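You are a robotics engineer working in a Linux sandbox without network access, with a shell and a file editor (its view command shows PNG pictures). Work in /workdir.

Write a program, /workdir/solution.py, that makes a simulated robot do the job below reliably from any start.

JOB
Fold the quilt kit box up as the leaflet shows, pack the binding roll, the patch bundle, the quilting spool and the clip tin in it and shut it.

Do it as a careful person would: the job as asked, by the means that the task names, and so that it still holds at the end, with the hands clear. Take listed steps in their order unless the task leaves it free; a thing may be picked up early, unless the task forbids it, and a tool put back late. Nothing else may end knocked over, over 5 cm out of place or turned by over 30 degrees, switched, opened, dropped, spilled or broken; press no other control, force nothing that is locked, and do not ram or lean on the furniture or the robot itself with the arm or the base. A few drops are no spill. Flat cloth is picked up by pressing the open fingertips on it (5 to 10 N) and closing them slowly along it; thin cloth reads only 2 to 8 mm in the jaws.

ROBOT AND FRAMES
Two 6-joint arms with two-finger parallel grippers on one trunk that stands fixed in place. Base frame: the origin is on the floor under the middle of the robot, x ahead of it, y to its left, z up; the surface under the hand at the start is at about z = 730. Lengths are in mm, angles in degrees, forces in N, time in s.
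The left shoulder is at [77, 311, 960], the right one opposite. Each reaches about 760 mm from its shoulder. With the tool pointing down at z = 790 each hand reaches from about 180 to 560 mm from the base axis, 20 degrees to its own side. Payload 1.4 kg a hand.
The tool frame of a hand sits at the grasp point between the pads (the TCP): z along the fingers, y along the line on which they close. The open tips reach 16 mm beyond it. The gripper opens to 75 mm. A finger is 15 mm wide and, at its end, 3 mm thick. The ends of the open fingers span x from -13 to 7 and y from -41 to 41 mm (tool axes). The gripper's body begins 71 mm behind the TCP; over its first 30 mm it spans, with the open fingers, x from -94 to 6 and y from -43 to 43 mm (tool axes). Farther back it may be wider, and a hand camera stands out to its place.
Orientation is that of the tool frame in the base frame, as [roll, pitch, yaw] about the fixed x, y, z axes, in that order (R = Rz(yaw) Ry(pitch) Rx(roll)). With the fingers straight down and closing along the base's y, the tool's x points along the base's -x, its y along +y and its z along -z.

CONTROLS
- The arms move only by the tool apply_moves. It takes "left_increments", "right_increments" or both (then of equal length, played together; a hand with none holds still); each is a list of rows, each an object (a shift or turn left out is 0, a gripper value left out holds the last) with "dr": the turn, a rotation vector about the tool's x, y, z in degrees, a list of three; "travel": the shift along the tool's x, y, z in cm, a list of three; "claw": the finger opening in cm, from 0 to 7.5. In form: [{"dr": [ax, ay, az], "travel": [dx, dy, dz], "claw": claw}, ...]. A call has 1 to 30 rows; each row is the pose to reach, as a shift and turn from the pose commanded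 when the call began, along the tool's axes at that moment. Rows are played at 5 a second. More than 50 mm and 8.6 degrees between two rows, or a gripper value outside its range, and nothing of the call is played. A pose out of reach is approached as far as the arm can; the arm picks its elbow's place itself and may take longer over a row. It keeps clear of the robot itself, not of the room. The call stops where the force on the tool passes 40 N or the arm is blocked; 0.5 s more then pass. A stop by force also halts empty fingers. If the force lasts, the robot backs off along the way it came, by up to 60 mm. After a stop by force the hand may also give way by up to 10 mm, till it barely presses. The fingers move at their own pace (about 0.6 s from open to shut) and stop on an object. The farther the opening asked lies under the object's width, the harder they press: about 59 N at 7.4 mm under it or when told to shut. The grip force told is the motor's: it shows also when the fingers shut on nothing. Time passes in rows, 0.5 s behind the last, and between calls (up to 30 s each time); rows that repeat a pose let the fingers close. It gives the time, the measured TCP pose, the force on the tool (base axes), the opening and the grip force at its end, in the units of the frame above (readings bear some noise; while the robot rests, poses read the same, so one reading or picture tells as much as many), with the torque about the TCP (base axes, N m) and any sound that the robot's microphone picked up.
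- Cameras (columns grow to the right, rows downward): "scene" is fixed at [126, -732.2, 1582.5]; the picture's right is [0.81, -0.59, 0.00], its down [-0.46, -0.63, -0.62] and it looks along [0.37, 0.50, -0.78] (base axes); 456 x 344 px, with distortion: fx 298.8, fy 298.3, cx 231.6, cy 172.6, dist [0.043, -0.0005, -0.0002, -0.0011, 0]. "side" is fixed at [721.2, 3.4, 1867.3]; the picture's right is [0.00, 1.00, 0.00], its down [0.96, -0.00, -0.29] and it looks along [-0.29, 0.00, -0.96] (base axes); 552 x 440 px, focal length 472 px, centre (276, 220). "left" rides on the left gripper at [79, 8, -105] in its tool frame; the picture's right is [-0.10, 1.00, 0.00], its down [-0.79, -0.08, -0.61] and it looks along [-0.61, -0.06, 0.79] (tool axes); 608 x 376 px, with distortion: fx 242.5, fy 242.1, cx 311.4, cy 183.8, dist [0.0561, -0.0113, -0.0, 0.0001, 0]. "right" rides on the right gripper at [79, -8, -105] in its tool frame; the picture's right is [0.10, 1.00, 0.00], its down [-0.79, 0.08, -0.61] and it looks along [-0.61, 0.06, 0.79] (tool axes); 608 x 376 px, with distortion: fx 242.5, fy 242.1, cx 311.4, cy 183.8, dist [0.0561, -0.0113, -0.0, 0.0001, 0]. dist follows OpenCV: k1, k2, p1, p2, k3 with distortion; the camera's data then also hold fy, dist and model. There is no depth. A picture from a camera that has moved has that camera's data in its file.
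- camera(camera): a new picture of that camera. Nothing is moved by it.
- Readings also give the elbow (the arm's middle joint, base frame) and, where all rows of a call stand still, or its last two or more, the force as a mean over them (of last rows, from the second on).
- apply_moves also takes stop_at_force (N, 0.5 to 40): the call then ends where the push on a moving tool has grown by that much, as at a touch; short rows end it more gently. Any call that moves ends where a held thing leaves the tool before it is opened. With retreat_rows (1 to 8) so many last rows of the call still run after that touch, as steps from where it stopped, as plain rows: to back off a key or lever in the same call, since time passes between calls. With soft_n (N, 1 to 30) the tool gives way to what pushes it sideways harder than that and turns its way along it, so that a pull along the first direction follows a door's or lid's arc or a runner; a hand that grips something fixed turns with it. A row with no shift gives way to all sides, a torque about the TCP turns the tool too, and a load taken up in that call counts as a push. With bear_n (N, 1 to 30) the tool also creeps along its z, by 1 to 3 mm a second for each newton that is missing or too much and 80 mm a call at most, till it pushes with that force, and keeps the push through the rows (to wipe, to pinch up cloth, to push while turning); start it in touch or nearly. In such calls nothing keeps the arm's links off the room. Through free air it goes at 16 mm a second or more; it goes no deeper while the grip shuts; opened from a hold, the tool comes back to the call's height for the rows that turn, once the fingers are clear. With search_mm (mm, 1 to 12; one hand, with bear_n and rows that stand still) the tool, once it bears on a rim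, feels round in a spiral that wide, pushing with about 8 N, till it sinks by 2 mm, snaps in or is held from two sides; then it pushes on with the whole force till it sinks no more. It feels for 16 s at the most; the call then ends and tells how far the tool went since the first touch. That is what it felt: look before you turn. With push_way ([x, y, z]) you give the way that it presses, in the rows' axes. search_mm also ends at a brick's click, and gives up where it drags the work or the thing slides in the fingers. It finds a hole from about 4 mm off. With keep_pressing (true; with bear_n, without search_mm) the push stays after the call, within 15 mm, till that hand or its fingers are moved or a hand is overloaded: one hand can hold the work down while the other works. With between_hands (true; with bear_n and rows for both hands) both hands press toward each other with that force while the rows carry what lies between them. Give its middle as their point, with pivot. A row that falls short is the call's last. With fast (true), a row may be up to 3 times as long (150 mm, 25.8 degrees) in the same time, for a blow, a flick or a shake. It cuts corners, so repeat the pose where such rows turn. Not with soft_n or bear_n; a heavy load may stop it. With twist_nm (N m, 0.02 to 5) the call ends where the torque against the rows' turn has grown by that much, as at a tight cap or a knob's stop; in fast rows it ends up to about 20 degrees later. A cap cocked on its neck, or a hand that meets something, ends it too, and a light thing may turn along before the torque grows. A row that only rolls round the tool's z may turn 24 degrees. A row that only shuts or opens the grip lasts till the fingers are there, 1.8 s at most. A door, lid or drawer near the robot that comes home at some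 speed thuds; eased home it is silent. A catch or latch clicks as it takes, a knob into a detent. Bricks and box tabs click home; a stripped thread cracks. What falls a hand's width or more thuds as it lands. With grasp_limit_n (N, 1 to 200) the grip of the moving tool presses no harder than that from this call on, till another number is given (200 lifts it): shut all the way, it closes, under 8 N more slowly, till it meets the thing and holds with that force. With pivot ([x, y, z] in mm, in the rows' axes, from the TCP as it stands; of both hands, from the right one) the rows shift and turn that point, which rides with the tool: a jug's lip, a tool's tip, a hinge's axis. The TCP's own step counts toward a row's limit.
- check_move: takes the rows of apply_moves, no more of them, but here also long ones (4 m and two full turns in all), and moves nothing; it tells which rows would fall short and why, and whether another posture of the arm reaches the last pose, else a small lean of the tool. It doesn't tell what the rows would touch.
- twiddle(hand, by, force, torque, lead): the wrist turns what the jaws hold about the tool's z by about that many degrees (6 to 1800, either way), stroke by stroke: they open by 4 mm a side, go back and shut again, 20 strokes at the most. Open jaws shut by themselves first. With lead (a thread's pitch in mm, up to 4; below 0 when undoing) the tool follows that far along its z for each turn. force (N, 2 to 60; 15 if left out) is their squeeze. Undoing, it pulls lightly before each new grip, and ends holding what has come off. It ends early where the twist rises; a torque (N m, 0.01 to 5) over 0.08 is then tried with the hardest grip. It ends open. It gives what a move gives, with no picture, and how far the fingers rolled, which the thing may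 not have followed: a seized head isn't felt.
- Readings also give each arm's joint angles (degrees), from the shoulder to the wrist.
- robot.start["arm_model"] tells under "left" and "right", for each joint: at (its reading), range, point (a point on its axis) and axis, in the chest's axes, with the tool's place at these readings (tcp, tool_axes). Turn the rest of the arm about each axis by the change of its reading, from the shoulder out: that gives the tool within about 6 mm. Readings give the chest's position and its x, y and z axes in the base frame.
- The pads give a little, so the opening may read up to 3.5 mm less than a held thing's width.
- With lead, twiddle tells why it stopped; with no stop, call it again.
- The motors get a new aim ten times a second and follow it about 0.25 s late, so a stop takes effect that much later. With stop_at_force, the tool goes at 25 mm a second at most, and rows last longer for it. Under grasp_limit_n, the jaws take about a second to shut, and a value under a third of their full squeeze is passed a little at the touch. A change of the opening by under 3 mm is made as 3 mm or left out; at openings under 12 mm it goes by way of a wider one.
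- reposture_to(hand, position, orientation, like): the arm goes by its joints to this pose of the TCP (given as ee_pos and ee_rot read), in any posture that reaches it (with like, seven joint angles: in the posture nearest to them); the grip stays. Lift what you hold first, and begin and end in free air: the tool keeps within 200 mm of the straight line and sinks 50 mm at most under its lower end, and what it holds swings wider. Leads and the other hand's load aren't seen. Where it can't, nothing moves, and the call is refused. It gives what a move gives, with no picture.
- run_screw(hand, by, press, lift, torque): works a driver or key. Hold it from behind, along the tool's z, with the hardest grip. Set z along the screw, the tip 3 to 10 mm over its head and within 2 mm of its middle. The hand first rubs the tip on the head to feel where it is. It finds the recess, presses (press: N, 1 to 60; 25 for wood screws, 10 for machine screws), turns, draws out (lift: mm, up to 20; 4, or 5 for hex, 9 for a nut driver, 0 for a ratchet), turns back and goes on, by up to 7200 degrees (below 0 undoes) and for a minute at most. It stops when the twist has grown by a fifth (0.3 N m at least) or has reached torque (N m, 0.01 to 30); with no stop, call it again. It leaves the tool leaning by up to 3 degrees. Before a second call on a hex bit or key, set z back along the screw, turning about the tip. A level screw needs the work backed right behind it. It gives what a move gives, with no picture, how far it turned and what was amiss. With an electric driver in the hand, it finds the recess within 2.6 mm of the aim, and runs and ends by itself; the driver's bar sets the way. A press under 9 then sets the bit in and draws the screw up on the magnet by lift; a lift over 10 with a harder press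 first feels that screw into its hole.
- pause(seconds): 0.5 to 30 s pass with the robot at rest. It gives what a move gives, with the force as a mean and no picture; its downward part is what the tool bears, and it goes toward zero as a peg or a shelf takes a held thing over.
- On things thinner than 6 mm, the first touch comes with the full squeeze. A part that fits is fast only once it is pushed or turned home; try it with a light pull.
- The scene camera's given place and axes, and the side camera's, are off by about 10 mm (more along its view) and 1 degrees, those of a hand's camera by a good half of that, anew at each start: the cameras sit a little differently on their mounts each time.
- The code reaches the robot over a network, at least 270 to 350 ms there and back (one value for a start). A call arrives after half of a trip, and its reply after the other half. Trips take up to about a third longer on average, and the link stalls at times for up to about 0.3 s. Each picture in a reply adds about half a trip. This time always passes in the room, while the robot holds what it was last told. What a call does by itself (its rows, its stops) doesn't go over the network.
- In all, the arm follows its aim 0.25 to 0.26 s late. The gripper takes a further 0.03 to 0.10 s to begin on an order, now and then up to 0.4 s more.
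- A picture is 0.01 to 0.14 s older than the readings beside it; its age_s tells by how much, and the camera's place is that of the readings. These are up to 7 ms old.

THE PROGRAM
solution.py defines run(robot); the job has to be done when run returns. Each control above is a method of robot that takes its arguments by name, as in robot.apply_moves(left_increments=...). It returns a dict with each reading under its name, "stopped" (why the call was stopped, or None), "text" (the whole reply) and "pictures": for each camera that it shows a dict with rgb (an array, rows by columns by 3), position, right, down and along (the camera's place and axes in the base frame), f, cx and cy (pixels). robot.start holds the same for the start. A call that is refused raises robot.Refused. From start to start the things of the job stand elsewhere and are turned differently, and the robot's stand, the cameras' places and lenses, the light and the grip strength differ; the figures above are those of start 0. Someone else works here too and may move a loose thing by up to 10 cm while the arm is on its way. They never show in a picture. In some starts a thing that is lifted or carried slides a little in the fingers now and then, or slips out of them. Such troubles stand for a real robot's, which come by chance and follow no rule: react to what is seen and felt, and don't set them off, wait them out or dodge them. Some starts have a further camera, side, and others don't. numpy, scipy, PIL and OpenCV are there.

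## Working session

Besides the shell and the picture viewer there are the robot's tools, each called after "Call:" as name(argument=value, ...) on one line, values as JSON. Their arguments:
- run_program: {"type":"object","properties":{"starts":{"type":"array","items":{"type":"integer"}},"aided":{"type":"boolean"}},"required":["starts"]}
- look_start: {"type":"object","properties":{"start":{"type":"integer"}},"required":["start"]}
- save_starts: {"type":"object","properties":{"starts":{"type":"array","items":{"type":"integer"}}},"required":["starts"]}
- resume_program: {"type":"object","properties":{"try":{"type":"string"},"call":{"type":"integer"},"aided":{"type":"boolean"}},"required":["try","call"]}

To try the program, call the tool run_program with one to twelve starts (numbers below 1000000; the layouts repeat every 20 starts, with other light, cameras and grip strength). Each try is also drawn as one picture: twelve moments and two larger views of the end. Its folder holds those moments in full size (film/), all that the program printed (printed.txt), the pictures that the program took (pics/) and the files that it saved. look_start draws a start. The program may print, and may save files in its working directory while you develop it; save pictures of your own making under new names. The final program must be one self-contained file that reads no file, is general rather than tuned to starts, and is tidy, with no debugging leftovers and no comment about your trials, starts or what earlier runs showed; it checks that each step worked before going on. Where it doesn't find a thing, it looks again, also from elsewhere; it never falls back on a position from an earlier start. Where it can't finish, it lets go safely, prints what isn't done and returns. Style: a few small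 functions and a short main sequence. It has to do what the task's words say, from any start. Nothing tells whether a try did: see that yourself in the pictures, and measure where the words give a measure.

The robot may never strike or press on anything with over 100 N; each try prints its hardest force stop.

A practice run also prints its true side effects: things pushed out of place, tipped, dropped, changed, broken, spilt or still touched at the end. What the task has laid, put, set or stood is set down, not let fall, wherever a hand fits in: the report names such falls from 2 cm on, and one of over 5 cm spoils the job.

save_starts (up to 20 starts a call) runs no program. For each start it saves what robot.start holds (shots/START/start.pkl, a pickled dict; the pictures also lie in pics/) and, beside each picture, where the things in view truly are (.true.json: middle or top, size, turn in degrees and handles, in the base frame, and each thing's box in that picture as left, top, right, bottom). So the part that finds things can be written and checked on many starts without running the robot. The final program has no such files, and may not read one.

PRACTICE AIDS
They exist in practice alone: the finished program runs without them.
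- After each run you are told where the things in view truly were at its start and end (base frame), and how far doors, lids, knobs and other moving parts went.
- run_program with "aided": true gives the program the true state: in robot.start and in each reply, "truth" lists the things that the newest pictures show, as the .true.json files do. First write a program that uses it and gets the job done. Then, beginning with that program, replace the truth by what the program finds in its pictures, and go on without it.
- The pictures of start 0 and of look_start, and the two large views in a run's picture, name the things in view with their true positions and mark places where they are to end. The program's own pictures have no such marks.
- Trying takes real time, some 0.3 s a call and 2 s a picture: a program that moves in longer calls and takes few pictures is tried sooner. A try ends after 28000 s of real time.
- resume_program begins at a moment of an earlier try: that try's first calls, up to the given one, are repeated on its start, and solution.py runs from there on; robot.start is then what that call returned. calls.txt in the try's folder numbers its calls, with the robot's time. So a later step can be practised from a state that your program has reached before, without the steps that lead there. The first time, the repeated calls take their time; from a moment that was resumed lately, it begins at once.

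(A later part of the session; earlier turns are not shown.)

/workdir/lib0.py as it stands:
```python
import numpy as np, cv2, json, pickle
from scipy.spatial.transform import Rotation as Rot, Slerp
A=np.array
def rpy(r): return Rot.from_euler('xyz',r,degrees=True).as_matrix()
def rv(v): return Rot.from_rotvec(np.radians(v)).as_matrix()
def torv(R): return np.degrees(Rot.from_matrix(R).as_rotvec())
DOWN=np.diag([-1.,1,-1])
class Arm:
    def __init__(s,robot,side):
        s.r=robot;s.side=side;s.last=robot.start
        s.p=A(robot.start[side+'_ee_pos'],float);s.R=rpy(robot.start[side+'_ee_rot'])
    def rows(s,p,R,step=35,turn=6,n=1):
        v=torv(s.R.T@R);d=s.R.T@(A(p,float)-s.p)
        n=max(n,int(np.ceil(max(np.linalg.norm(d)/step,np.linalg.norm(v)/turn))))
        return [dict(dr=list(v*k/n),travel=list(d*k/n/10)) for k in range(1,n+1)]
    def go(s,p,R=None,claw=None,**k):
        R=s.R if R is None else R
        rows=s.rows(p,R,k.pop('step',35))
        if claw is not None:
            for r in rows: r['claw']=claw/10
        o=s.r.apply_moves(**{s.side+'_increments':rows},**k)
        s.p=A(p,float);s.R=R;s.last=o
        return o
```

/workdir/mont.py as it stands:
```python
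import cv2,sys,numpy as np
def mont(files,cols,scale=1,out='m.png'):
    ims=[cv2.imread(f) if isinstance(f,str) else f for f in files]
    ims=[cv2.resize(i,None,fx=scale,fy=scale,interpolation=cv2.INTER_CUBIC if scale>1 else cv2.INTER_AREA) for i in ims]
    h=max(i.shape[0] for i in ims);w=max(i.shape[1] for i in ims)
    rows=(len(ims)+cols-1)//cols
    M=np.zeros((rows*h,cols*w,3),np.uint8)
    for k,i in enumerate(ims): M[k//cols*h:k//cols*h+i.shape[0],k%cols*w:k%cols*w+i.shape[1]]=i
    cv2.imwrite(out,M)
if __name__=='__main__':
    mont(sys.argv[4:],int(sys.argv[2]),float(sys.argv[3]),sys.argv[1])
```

View /workdir/m.png

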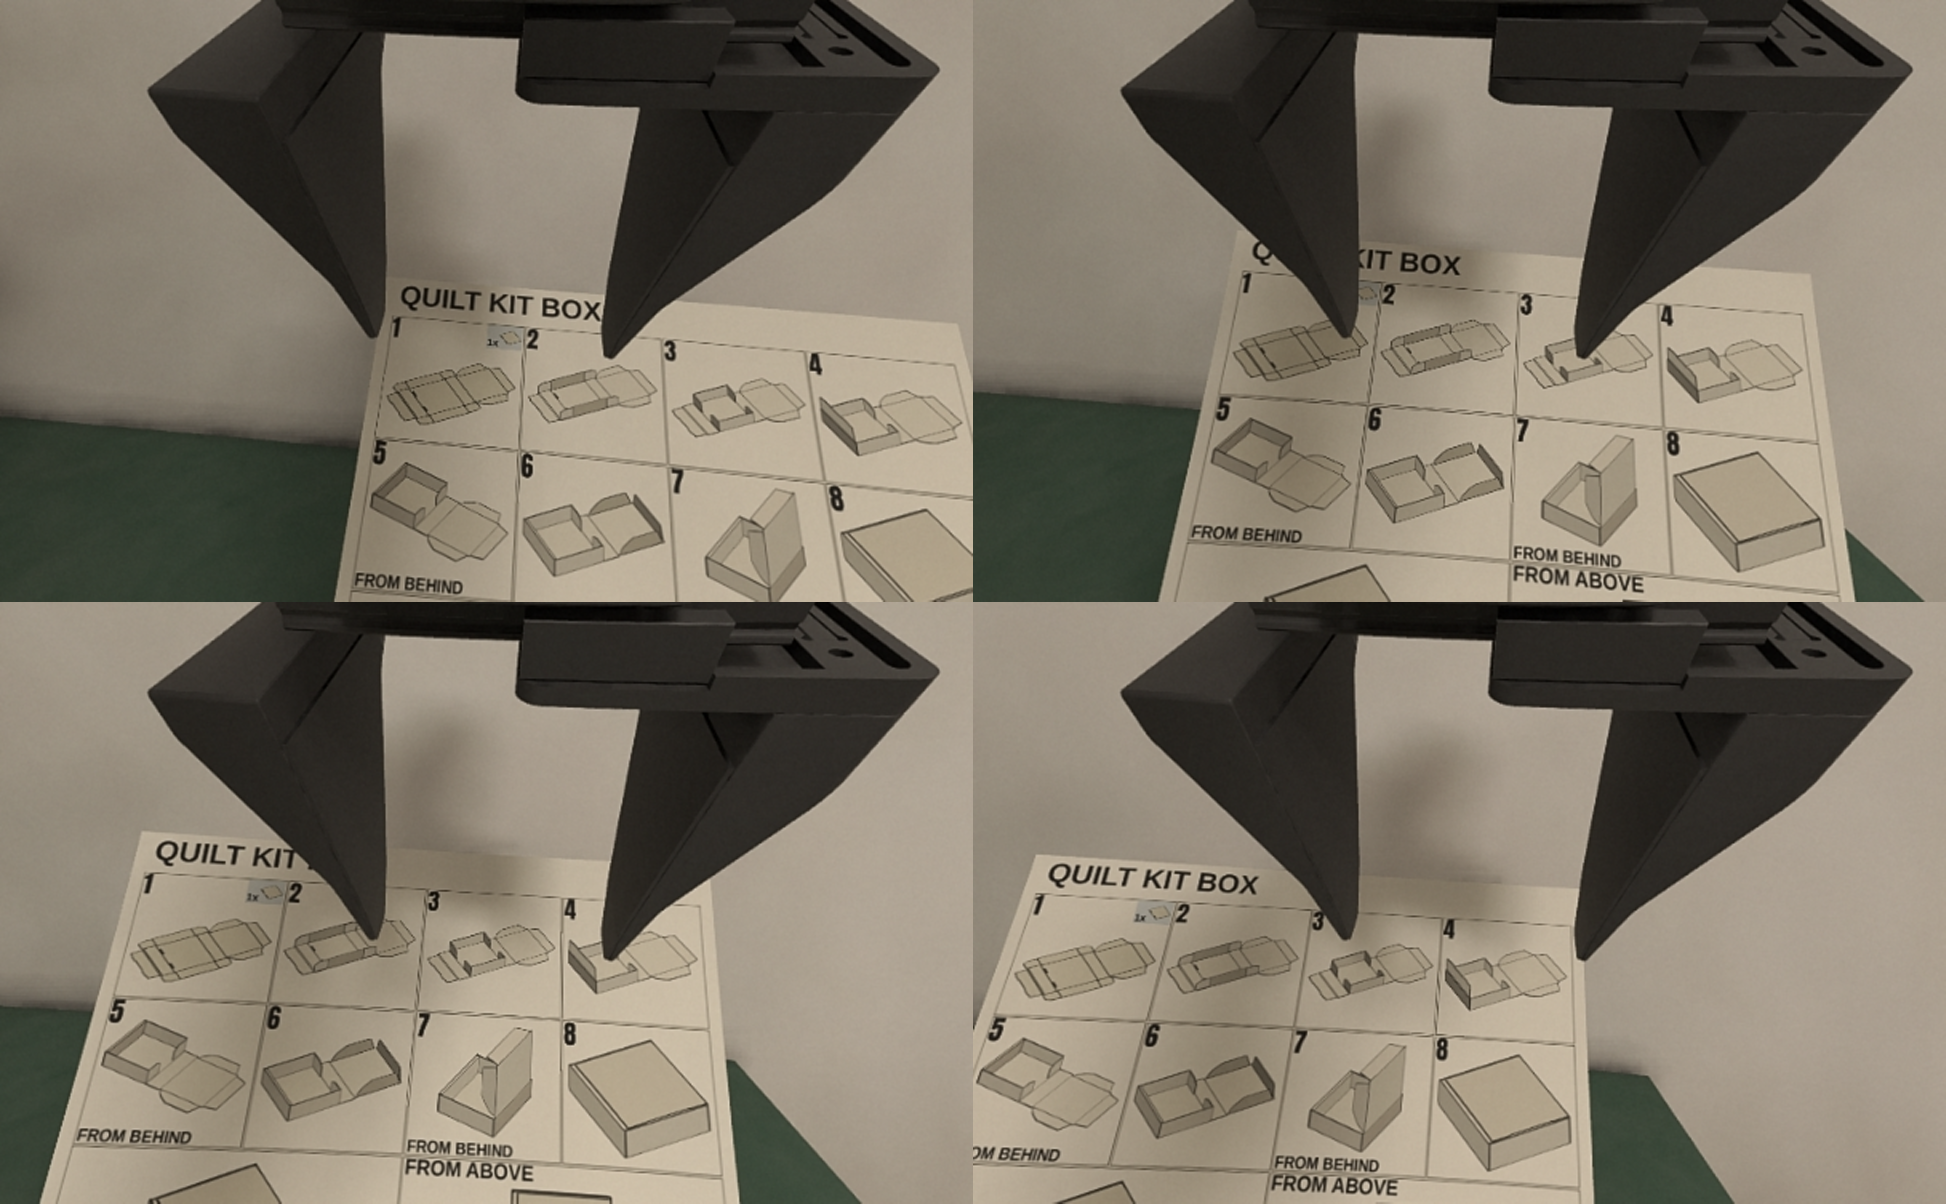

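```bash
cd /workdir; python3 - <<'E'
import cv2,glob
from mont import mont
fs=sorted(glob.glob('runs/003_start10/pics/*right.png'))
a=cv2.imread(fs[2])[::-1,::-1][190:376,215:608]
b=cv2.imread(fs[3])[::-1,::-1][180:366,130:523]
mont([a,b],1,3.6)
E
```

```text
(no output)
```

View /workdir/m.png

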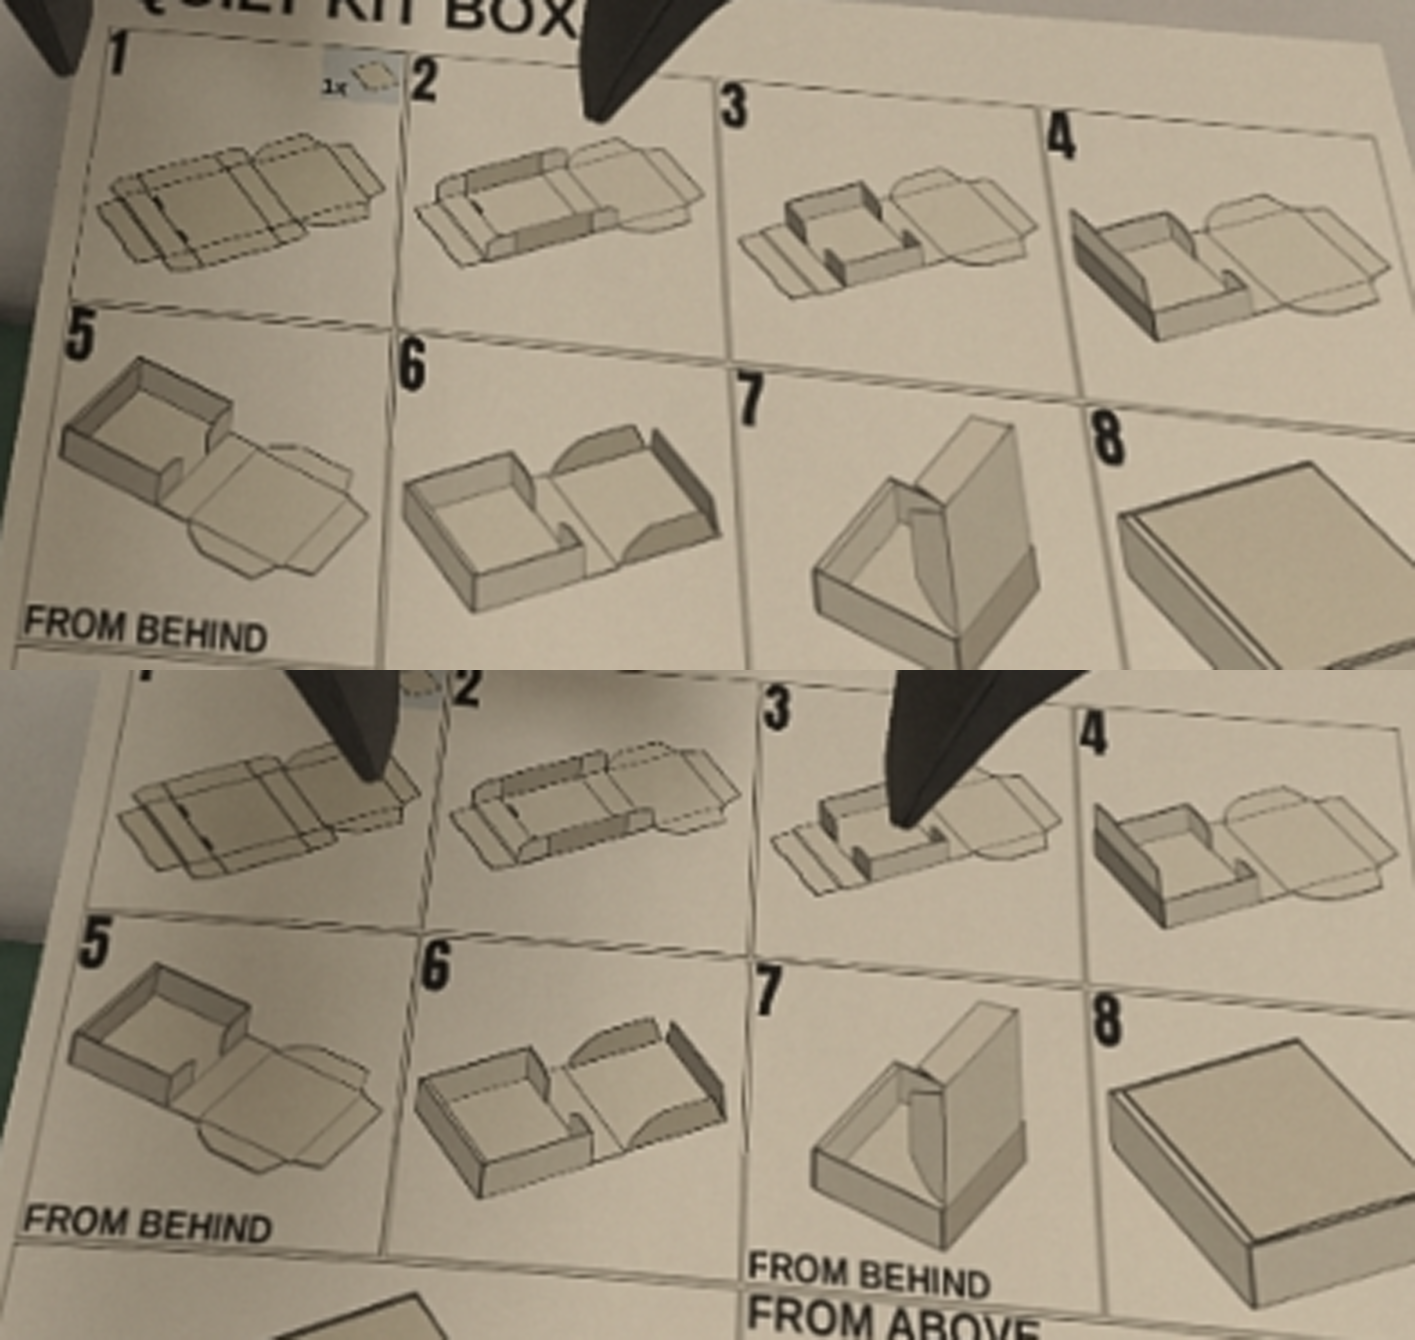

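```bash
cd /workdir
python3 - <<'E'
import pickle,numpy as np
from lib0 import *
np.set_printoptions(precision=3,suppress=True,linewidth=150)
def zero(m):
    idx=[0,1,3,4,5,6]
    P=A(m['point'])[idx];W=A(m['axis'])[idx];q=A(m['at'])[idx]
    W/=np.linalg.norm(W,axis=1)[:,None]
    t=A(m['tcp']);R=A(m['tool_axes']).T
    for i in range(6):
        Q=rv(-W[i]*q[i])
        for j in range(i+1,6):
            P[j]=Q@(P[j]-P[i])+P[i];W[j]=Q@W[j]
        t=Q@(t-P[i])+P[i];R=Q@R
    return P,W,t,R
for s in [0,7]:
    d=pickle.load(open(f'shots/{s}/start.pkl','rb'))
    for side in ['left','right']:
        P,W,t,R=zero(d['arm_model'][side]);print(side);print(np.c_[P,W]);print(t);print(R)
E
python3 - <<'E'
import cv2,json,numpy as np
# rectified top views from the side camera
from mont import mont
ims=[]
for s in range(20):
    c=json.load(open(f'shots/{s}/pics/000_side.json'));im=cv2.imread(f'shots/{s}/pics/000_side.png')
    xs=np.arange(100,900,3.);ys=np.arange(-750,550,3.)
    X,Y=np.meshgrid(xs,ys,indexing='ij');P=np.stack([X,Y,0*X+732],-1)-c['position']
    z=P@c['along'];u=P@c['right']/z*c['f']+c['cx'];v=P@c['down']/z*c['f']+c['cy']
    o=cv2.remap(im,u.astype('f4'),v.astype('f4'),cv2.INTER_LINEAR)
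    for y in (300,-300): cv2.circle(o,(int((y+750)/3),int(-40/3)),int(520/3),(0,255,255),1)
    cv2.putText(o,str(s),(5,20),0,.7,(0,0,255),2);ims.append(o)
mont(ims,4,1)
E
```

```text
left
[[ 60.    300.    -40.9     0.      0.     -1.   ]
 [ 79.998 299.988  -0.      0.      1.      0.   ]
 [ 80.008 299.931 264.039   0.      1.      0.   ]
 [ 20.042 299.916 509.046   0.      1.      0.   ]
 [-19.425 299.995 583.096  -1.      0.      0.   ]
 [ 20.021 264.732 583.06   -0.      1.     -0.   ]]
[ 64.041 133.679 583.102]
[[ 1. -0.  0.]
 [ 0.  0. -1.]
 [-0.  1.  0.]]
right
[[  60.    -300.     -40.9      0.       0.       1.   ]
 [  80.003 -299.928   -0.      -0.       1.       0.   ]
 [  79.972 -299.932  264.027   -0.       1.       0.   ]
 [  19.992 -299.967  509.082   -0.       1.      -0.   ]
 [ -19.425 -300.018  583.034    1.       0.       0.   ]
 [  20.089 -264.67   583.033   -0.       1.      -0.   ]]
[  64.075 -133.626  582.96 ]
[[ 1.  0. -0.]
 [ 0.  0.  1.]
 [ 0. -1. -0.]]
left
[[ 60.    300.    -40.9     0.      0.     -1.   ]
 [ 80.026 299.985   0.     -0.      1.      0.   ]
 [ 79.97  299.956 263.952  -0.      1.      0.   ]
 [ 19.971 299.915 509.005  -0.      1.     -0.   ]
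 [-19.514 299.981 582.995  -1.     -0.     -0.   ]
 [ 19.937 264.675 583.014  -0.      1.      0.   ]]
[ 63.961 133.774 582.988]
[[ 1. -0.  0.]
 [ 0. -0. -1.]
 [ 0.  1. -0.]]
right
[[  60.    -300.     -40.9      0.       0.       1.   ]
 [  79.961 -299.983    0.       0.       1.       0.   ]
 [  79.944 -299.955  264.001    0.       1.      -0.   ]
 [  19.925 -299.948  509.007    0.       1.       0.   ]
 [ -19.579 -299.973  583.007    1.      -0.       0.   ]
 [  19.837 -264.681  583.017    0.       1.      -0.   ]]
[  63.931 -133.741  583.041]
[[ 1.  0.  0.]
 [-0. -0.  1.]
 [ 0. -1. -0.]]
```

View /workdir/m.png

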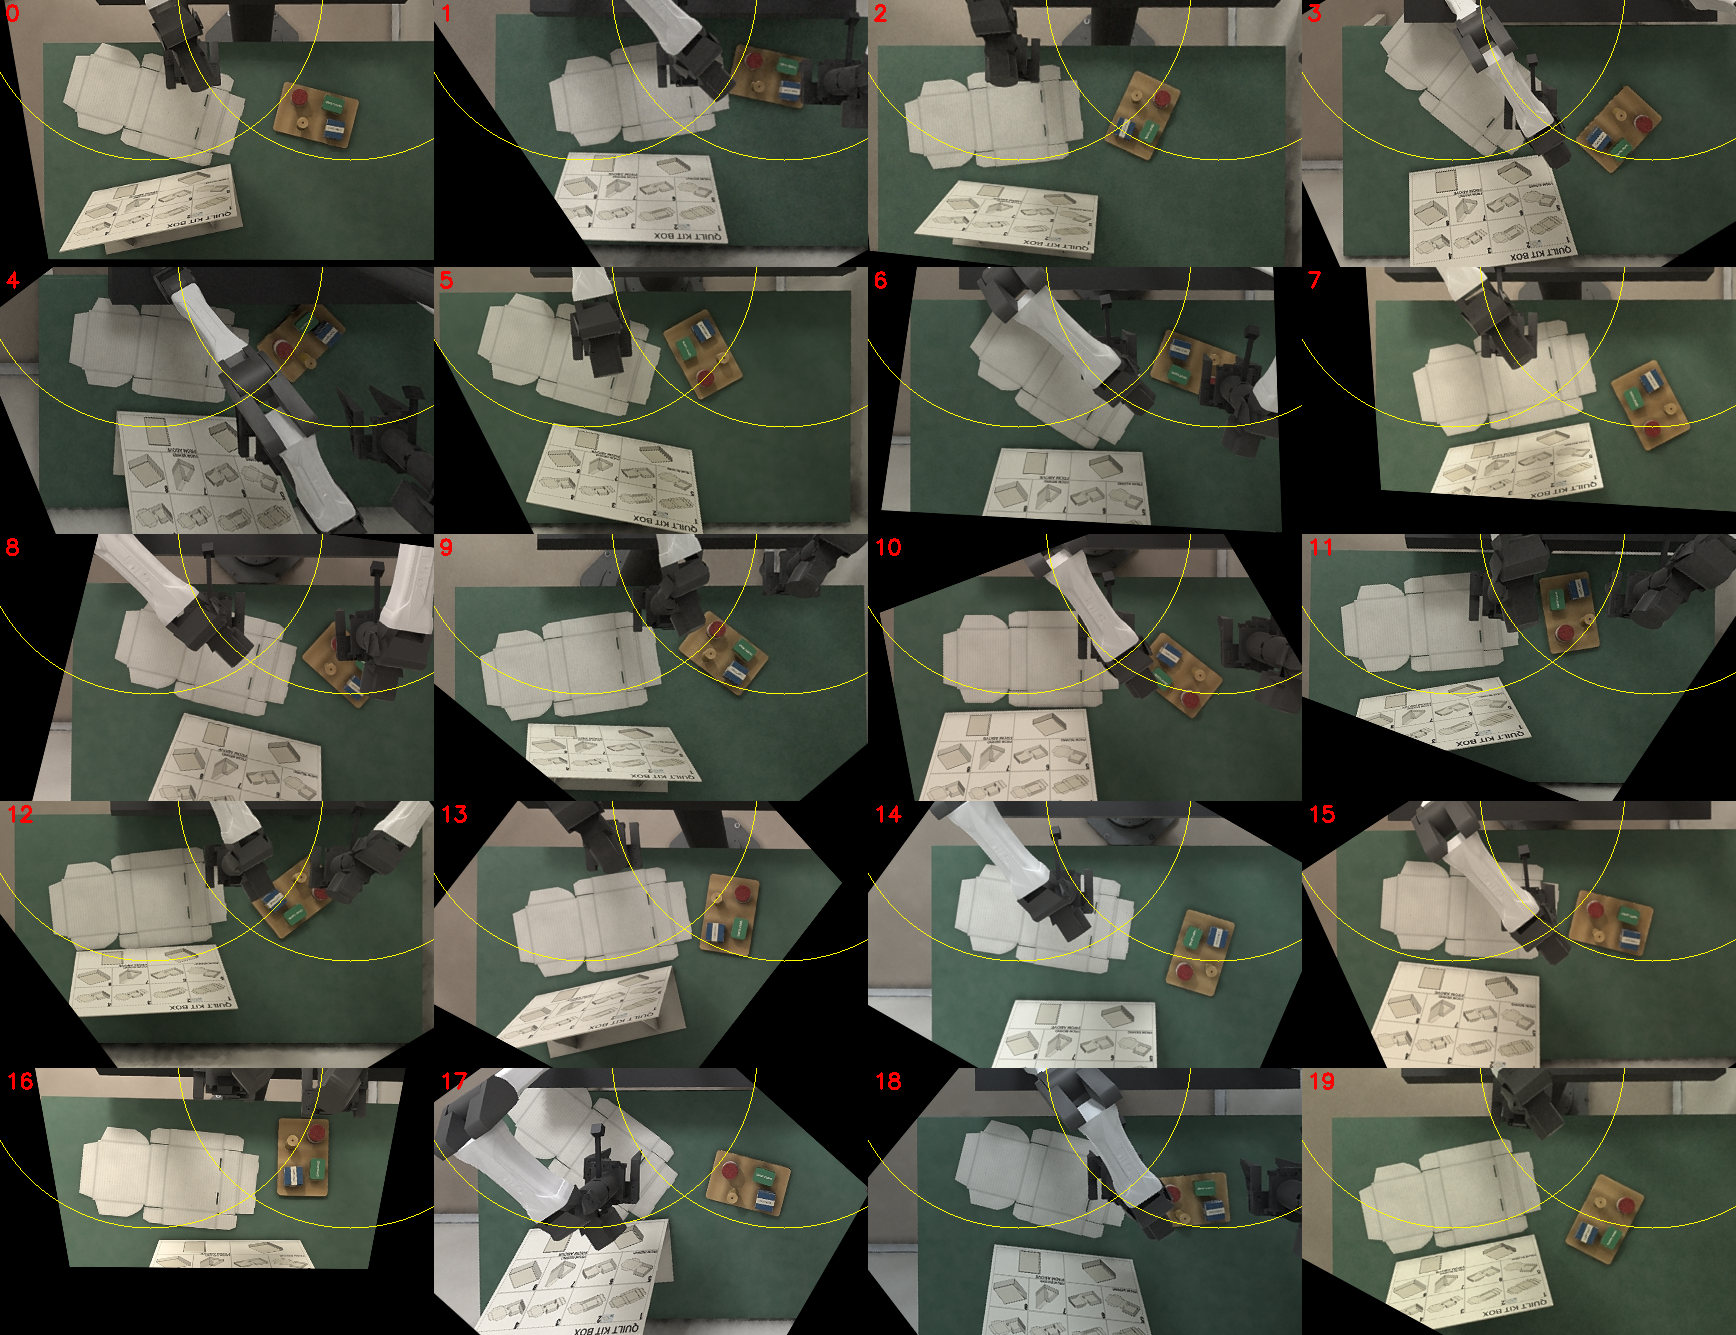

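```bash
cd /workdir; python3 - <<'E'
import cv2,json,numpy as np,collections
from lib0 import *
np.set_printoptions(precision=1,suppress=True,linewidth=150)
acc=collections.defaultdict(list);ims=[]
for s in range(20):
    T={}
    for c in ['scene','side','left','right']:
        for t in json.load(open(f'shots/{s}/pics/000_{c}.true.json'))['things']: T[t['name']]=t
    b=T['quilt kit box'];c0=A(b['centre'])
    d=A(T['quilt kit box inner wall']['pivot'])-A(T['quilt kit box back wall']['pivot']) if 'quilt kit box inner wall' in T else None
    yaw=np.degrees(np.arctan2(d[1],d[0]))-90 if d is not None else b['yaw']-180
    R=rv([0,0,yaw])
    for k,t in T.items():
        if 'pivot' in t: acc[k].append(np.r_[(R.T@(A(t['pivot'])-c0))[:2],(R.T@(A(t['centre'])-c0))[:2],(R.T@(A(t.get('handles',[c0])[0])-c0))[:2]])
    c=json.load(open(f'shots/{s}/pics/000_side.json'));im=cv2.imread(f'shots/{s}/pics/000_side.png')
    X,Y=np.meshgrid(np.arange(-170,170,.5),np.arange(-370,220,.5),indexing='ij');P=np.stack([X,Y,0*X+2],-1)@R.T+c0-c['position']
    z=P@c['along'];u=P@c['right']/z*c['f']+c['cx'];v=P@c['down']/z*c['f']+c['cy']
    ims.append(cv2.remap(im,u.astype('f4'),v.astype('f4'),cv2.INTER_CUBIC))
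for k,v in acc.items(): print(k,len(v),np.mean(v,0))
ref=cv2.cvtColor(ims[16],cv2.COLOR_BGR2GRAY).astype('f4')
out=[]
for s in [16,14,19,13,7,2,9,0,12,5,8]:
    g=cv2.cvtColor(ims[s],cv2.COLOR_BGR2GRAY).astype('f4');H=np.eye(3,dtype='f4')
    f=lambda a:cv2.GaussianBlur(a,(0,0),8)
    try:
        _,H=cv2.findTransformECC(f(ref),f(g),H,cv2.MOTION_HOMOGRAPHY,(3,60,1e-5))
        cc,H=cv2.findTransformECC(ref,g,H,cv2.MOTION_HOMOGRAPHY,(3,60,1e-5))
    except Exception as e: print(s,'x');continue
    print(s,cc)
    if cc>.8: out.append(cv2.warpPerspective(ims[s],H,ref.shape[::-1],flags=cv2.WARP_INVERSE_MAP|cv2.INTER_CUBIC))
M=np.median(out,0).astype('u1');cv2.imwrite('avg.png',M)
M=cv2.resize(M,None,fx=1.5,fy=1.5,interpolation=cv2.INTER_CUBIC)
for y in range(-360,220,20): cv2.line(M,((y+370)*3,0),((y+370)*3,12),(0,255,255));cv2.putText(M,str(y),((y+370)*3-15,25),0,.4,(0,255,255))
for x in range(-160,170,20): cv2.line(M,(0,(x+170)*3),(12,(x+170)*3),(0,255,255));cv2.putText(M,str(x),(14,(x+170)*3+4),0,.4,(0,255,255))
cv2.imwrite('m.png',M)
E
```

```text
quilt kit box right front ear 20 [-119.4   80.6 -118.7  109.9 -114.3  132.7]
quilt kit box right side 20 [ -93.6    0.  -118.8    0.     0.     0. ]
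quilt kit box front wall 20 [  0.   84.2  -0.2 109.3   0.    0. ]
quilt kit box wall top 20 [ -0.  134.2  -0.1 137.8   0.    0. ]
quilt kit box inner wall 20 [ -0.  140.9  -0.1 165.6  -0.1 182.2]
quilt kit box right back ear 20 [-119.3  -80.7 -118.5 -108.7 -114.3 -130.2]
quilt kit box back wall 20 [  -0.   -84.1   -0.1 -109.3    0.     0. ]
quilt kit box left front ear 16 [119.1  80.9 118.5 110.1 108.2 132.8]
quilt kit box left side 16 [ 93.5   0.1 118.6   0.    0.    0. ]
quilt kit box left back ear 3 [ 118.9  -80.9  118.1 -109.1  108.  -130.5]
quilt kit box right lid wing 9 [ -88.9 -213.5 -108.3 -216.8 -122.8 -228.2]
quilt kit box lid 3 [  -0.2 -134.3   -0.1 -213.3    0.     0. ]
16 1.000000002040908
14 0.5385249048962439
19 0.8671998454967264
13 0.9616447550223827
7 0.8350183815523143
2 0.8633069060139091
9 0.9170206930454491
0 0.7835210199874028
12 0.7373304124421453
5 0.6889695453362521
8 0.6036346624531814
```

View /workdir/m.png

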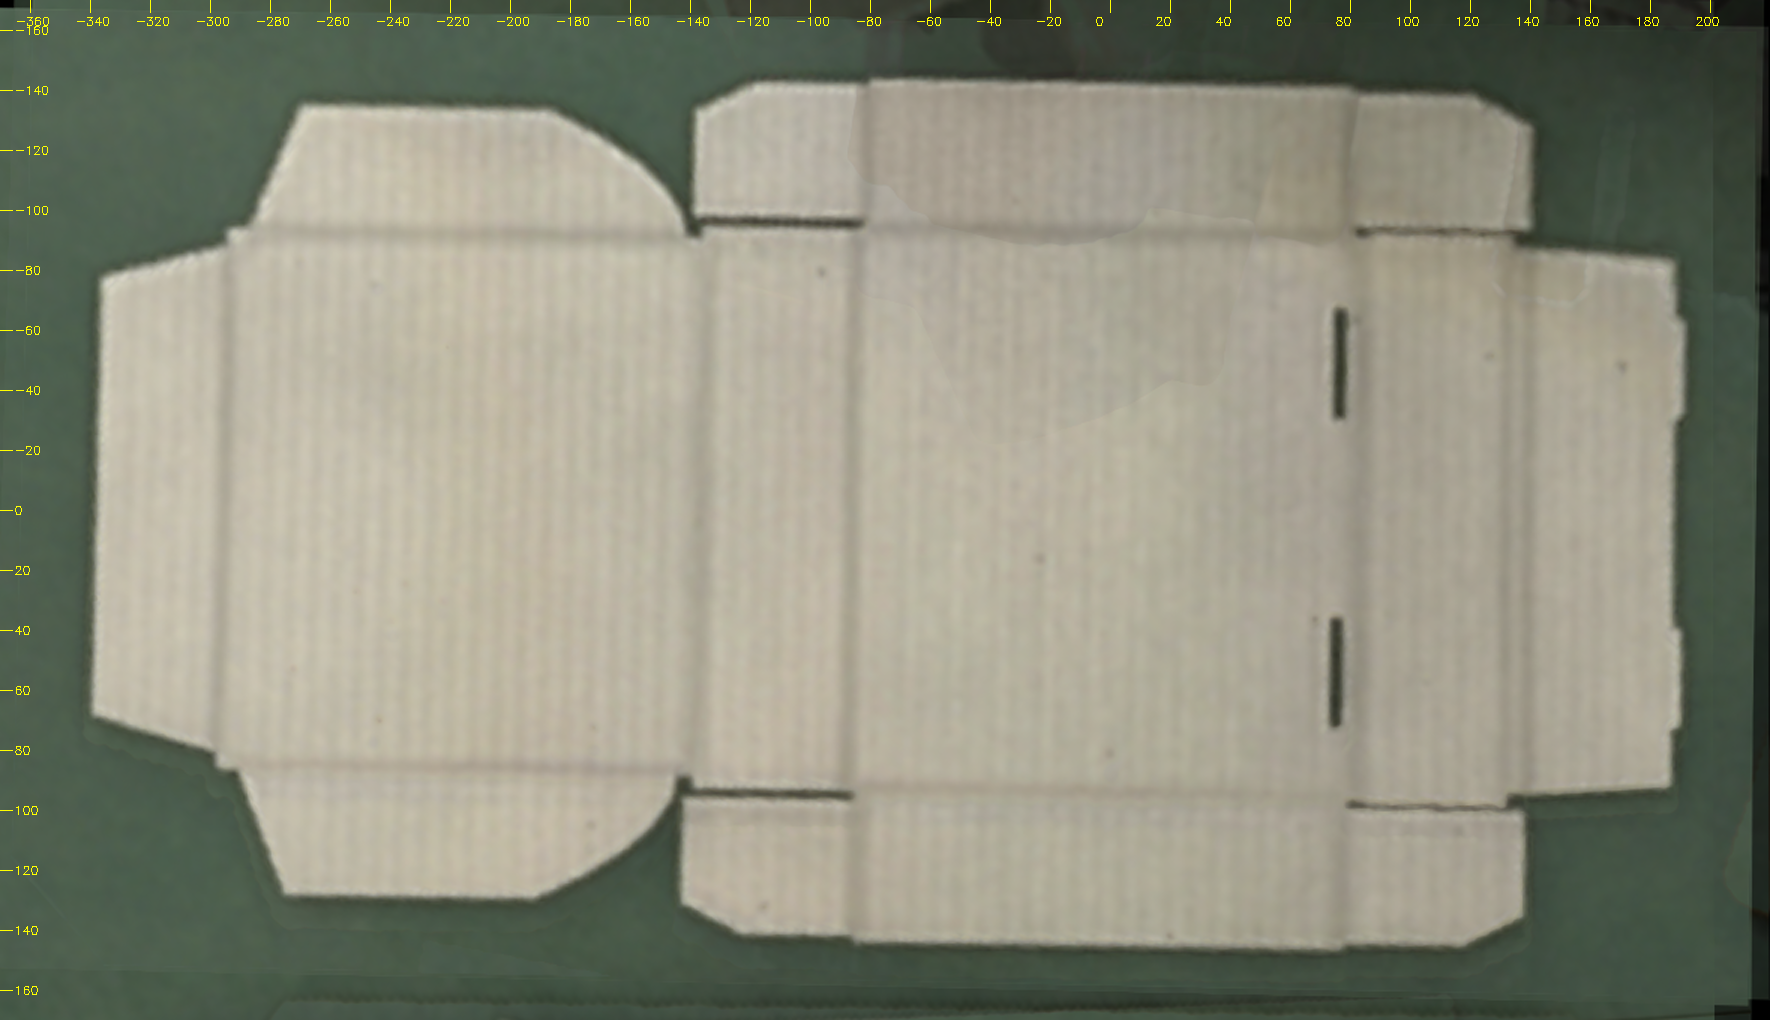

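```bash
cd /workdir
cat > kin.py <<'E'
import numpy as np, cv2, json, pickle
from scipy.spatial.transform import Rotation as Rot
A=np.array
def rpy(r): return Rot.from_euler('xyz',r,degrees=True).as_matrix()
def rv(v): return cv2.Rodrigues(np.radians(np.asarray(v,float)))[0]
def torv(R): return np.degrees(Rot.from_matrix(R).as_rotvec())
def Rx(a): return rv([a,0,0])
def Ry(a): return rv([0,a,0])
def Rz(a): return rv([0,0,a])
def unit(v): v=A(v,float);return v/np.linalg.norm(v)
DOWN=np.diag([-1.,1,-1])
SG={'right':1,'left':-1}
LO=A([-148,-88,2,-88,2,-118.]);HI=A([173,118,175,88,178,118.])
def chain(side,q):
    s=SG[side];R=Rz(s*q[0]);b=A([60,-300.*s,960])
    p1=b+20*R[:,0];y=R[:,1]
    p2=p1+R@Ry(q[1])@[0,0,264];p3=p2+R@Ry(q[1]+q[2])@[-60,0,245]
    R4=R@Ry(q[1]+q[2]+q[3]);w=p3+74*R4[:,2]
    T=R4@Rx(s*(q[4]-90))@Rz(s*q[5])
    return A([b,p1,p2,p3,w,w]),A([[0,0,s],y,y,y,s*R4[:,0],s*T[:,2]]),w+T@[44,0,166.3],T
def fk(side,q): return chain(side,q)[2:]
def jac(side,q):
    P,W,t,_=chain(side,q)
    return np.c_[np.cross(W,t-P),W].T
def ik(side,p,T):
    "joint angles and the margin (mm) left to full stretch"
    s=SG[side];w=p-T@[44,0,166.3]-[60,-300*s,960]
    a=np.degrees(np.arctan2(w[1],w[0]));M=Rz(-a)@T
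    q5=-np.degrees(np.arcsin(np.clip(M[1,2],-1,1)));pit=np.degrees(np.arctan2(M[0,2],M[2,2]))%360
    q6=np.degrees(np.arctan2(M[1,0],M[1,1]))
    r=np.hypot(w[0],w[1])-20-74*np.sin(np.radians(pit));h=w[2]-74*np.cos(np.radians(pit))
    d=np.hypot(r,h);l1,l2=264,np.hypot(60,245)
    e=np.arccos(np.clip((d*d-l1*l1-l2*l2)/(2*l1*l2),-1,1))
    q2=np.degrees(np.arctan2(r,h)-np.arctan2(l2*np.sin(e),l1+l2*np.cos(e)));q3=np.degrees(e+np.arctan2(60,245))
    return A([s*a,q2,q3,pit-q2-q3,90+s*q5,s*q6]),l1+l2-d
def margin(side,p,T):
    q,m=ik(side,p,T)
    return min(m,np.min(q-LO),np.min(HI-q))
def joints(o,side): return np.delete(A(o[side+'_joint angles']),2)
def look(yaw,tilt=0,toward=None):
    "tool down, turned by yaw, its tip then swung by tilt toward the heading 'toward'"
    toward=yaw if toward is None else toward
    return rv(-tilt*Rz(toward)[:,1])@Rz(yaw)@DOWN
E
python3 - <<'E'
from kin import *
np.set_printoptions(precision=2,suppress=True,linewidth=150)
for s in [0,7]:
    d=pickle.load(open(f'shots/{s}/start.pkl','rb'))
    for side in ['left','right']:
        q=joints(d,side);p,R=fk(side,q)
        print(p-d[side+'_ee_pos'],torv(R.T@rpy(d[side+'_ee_rot'])),ik(side,p,R)[0]-q)
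print(ik('right',A([625.5,-177.5,1039.4]),look(0,35)),ik('right',A([614.5,-265.8,1018.4]),look(0,35)))
for tilt in [0,10,20,30,40,50,60]:
    print(tilt,[max([r for r in range(300,800,5) if margin('right',A([60+r,-300,z]),look(y,tilt,0))>6]+[0]) for y in (0,90) for z in (746,800,900)])
E
cat > lib1.py <<'E'
LOG=[]
class Arm:
    def __init__(s,robot,side):
        s.r=robot;s.side=side
        s.p=A(robot.start[side+'_ee_pos'],float);s.R=rpy(robot.start[side+'_ee_rot'])
    def go(s,p,R=None,claw=None,step=35,turn=6,hold=0,**k):
        R=s.R if R is None else R
        v=torv(s.R.T@R);d=s.R.T@(A(p,float)-s.p)
        n=max(1,int(np.ceil(max(np.linalg.norm(d)/step,np.linalg.norm(v)/turn))))
        if n+hold>30:
            s.go(s.p+s.R@d/2,s.R@rv(v/2),claw,step,turn,**k);return s.go(p,R,claw,step,turn,hold,**k)
        rows=[dict(dr=list(v*min(k,n)/n),travel=list(d*min(k,n)/n/10)) for k in range(1,n+1+hold)]
        if claw is not None:
            for r in rows: r['claw']=claw/10
        o=s.r.apply_moves(**{s.side+'_increments':rows},**k)
        s.p=A(p,float);s.R=R;s.last=o
        LOG.append(dict(side=s.side,p=s.p,R=s.R,o={k:v for k,v in o.items() if k not in('pictures',)}))
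        return o
    def pic(s):
        c=s.r.camera(camera=s.side)['pictures'][s.side]
        LOG[-1]['pic']=c
        return c
def save(): pickle.dump(LOG,open('log.pkl','wb'))
E
cat kin.py lib1.py - > solution.py <<'E'
def run(robot):
    R=Arm(robot,'right');L=Arm(robot,'left')
    b=[t for t in robot.start['truth'] if t['name']=='quilt kit box'][0];c=A(b['centre'])
    rng=np.random.default_rng(1)
    L.go([250,450,1000])
    for arm,n in((R,22),(L,14)):
        k=0
        for it in range(5000):
            p=c+[rng.uniform(-100,130),rng.uniform(-220,200),rng.uniform(70,220)]
            h=np.degrees(np.arctan2(p[1]+300*SG[arm.side],p[0]-60))
            T=look(h+rng.uniform(-80,80),rng.uniform(0,45),h+rng.uniform(-60,60))
            if min(margin(arm.side,arm.p+(p-arm.p)*f,arm.R@rv(f*torv(arm.R.T@T))) for f in (.25,.5,.75,1))<10 or p[0]>520 or p[0]<280: continue
            cam=p+T@[79,0,-105];al=T@[-.4,0,.92];hit=cam+al*(731-cam[2])/al[2]
            if np.linalg.norm((hit-c-[0,-40,0])[:2]*[1.4,1])>110 or cam[2]<850: continue
            o=arm.go(p,T,claw=[75,0,40][k%3],hold=2);arm.pic();k+=1
            if o['stopped']: print(o['stopped'])
            if k==n: break
        arm.go([250,-450*SG[arm.side],1000],DOWN)
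    save()
E
```

```text
[ 0.19 -0.23 -0.04] [-0.01  0.03 -0.1 ] [ 0. -0.  0. -0.  0. -0.]
[ 0.4  0.  -0. ] [ 0.04  0.09 -0.  ] [ 0. -0.  0.  0.  0.  0.]
[-0.15 -0.16  0.22] [ 0.04 -0.01  0.1 ] [ 0. -0.  0.  0.  0.  0.]
[-0.27  0.01  0.22] [-0.01 -0.05  0.  ] [ 0. -0.  0. -0.  0.  0.]
(array([13.61, 56.66, 13.76, 75.34, 97.75, 11.21]), np.float64(-33.33515954105201)) (array([ 3.95, 57.12, 13.76, 74.18, 92.27,  3.24]), np.float64(-0.4963637915180925))
0 [485, 475, 440, 525, 520, 480]
10 [525, 520, 490, 565, 560, 535]
20 [570, 560, 535, 610, 605, 580]
30 [610, 605, 580, 645, 645, 625]
40 [650, 645, 625, 680, 680, 665]
50 [685, 685, 665, 705, 710, 700]
60 [710, 715, 705, 725, 735, 730]
```

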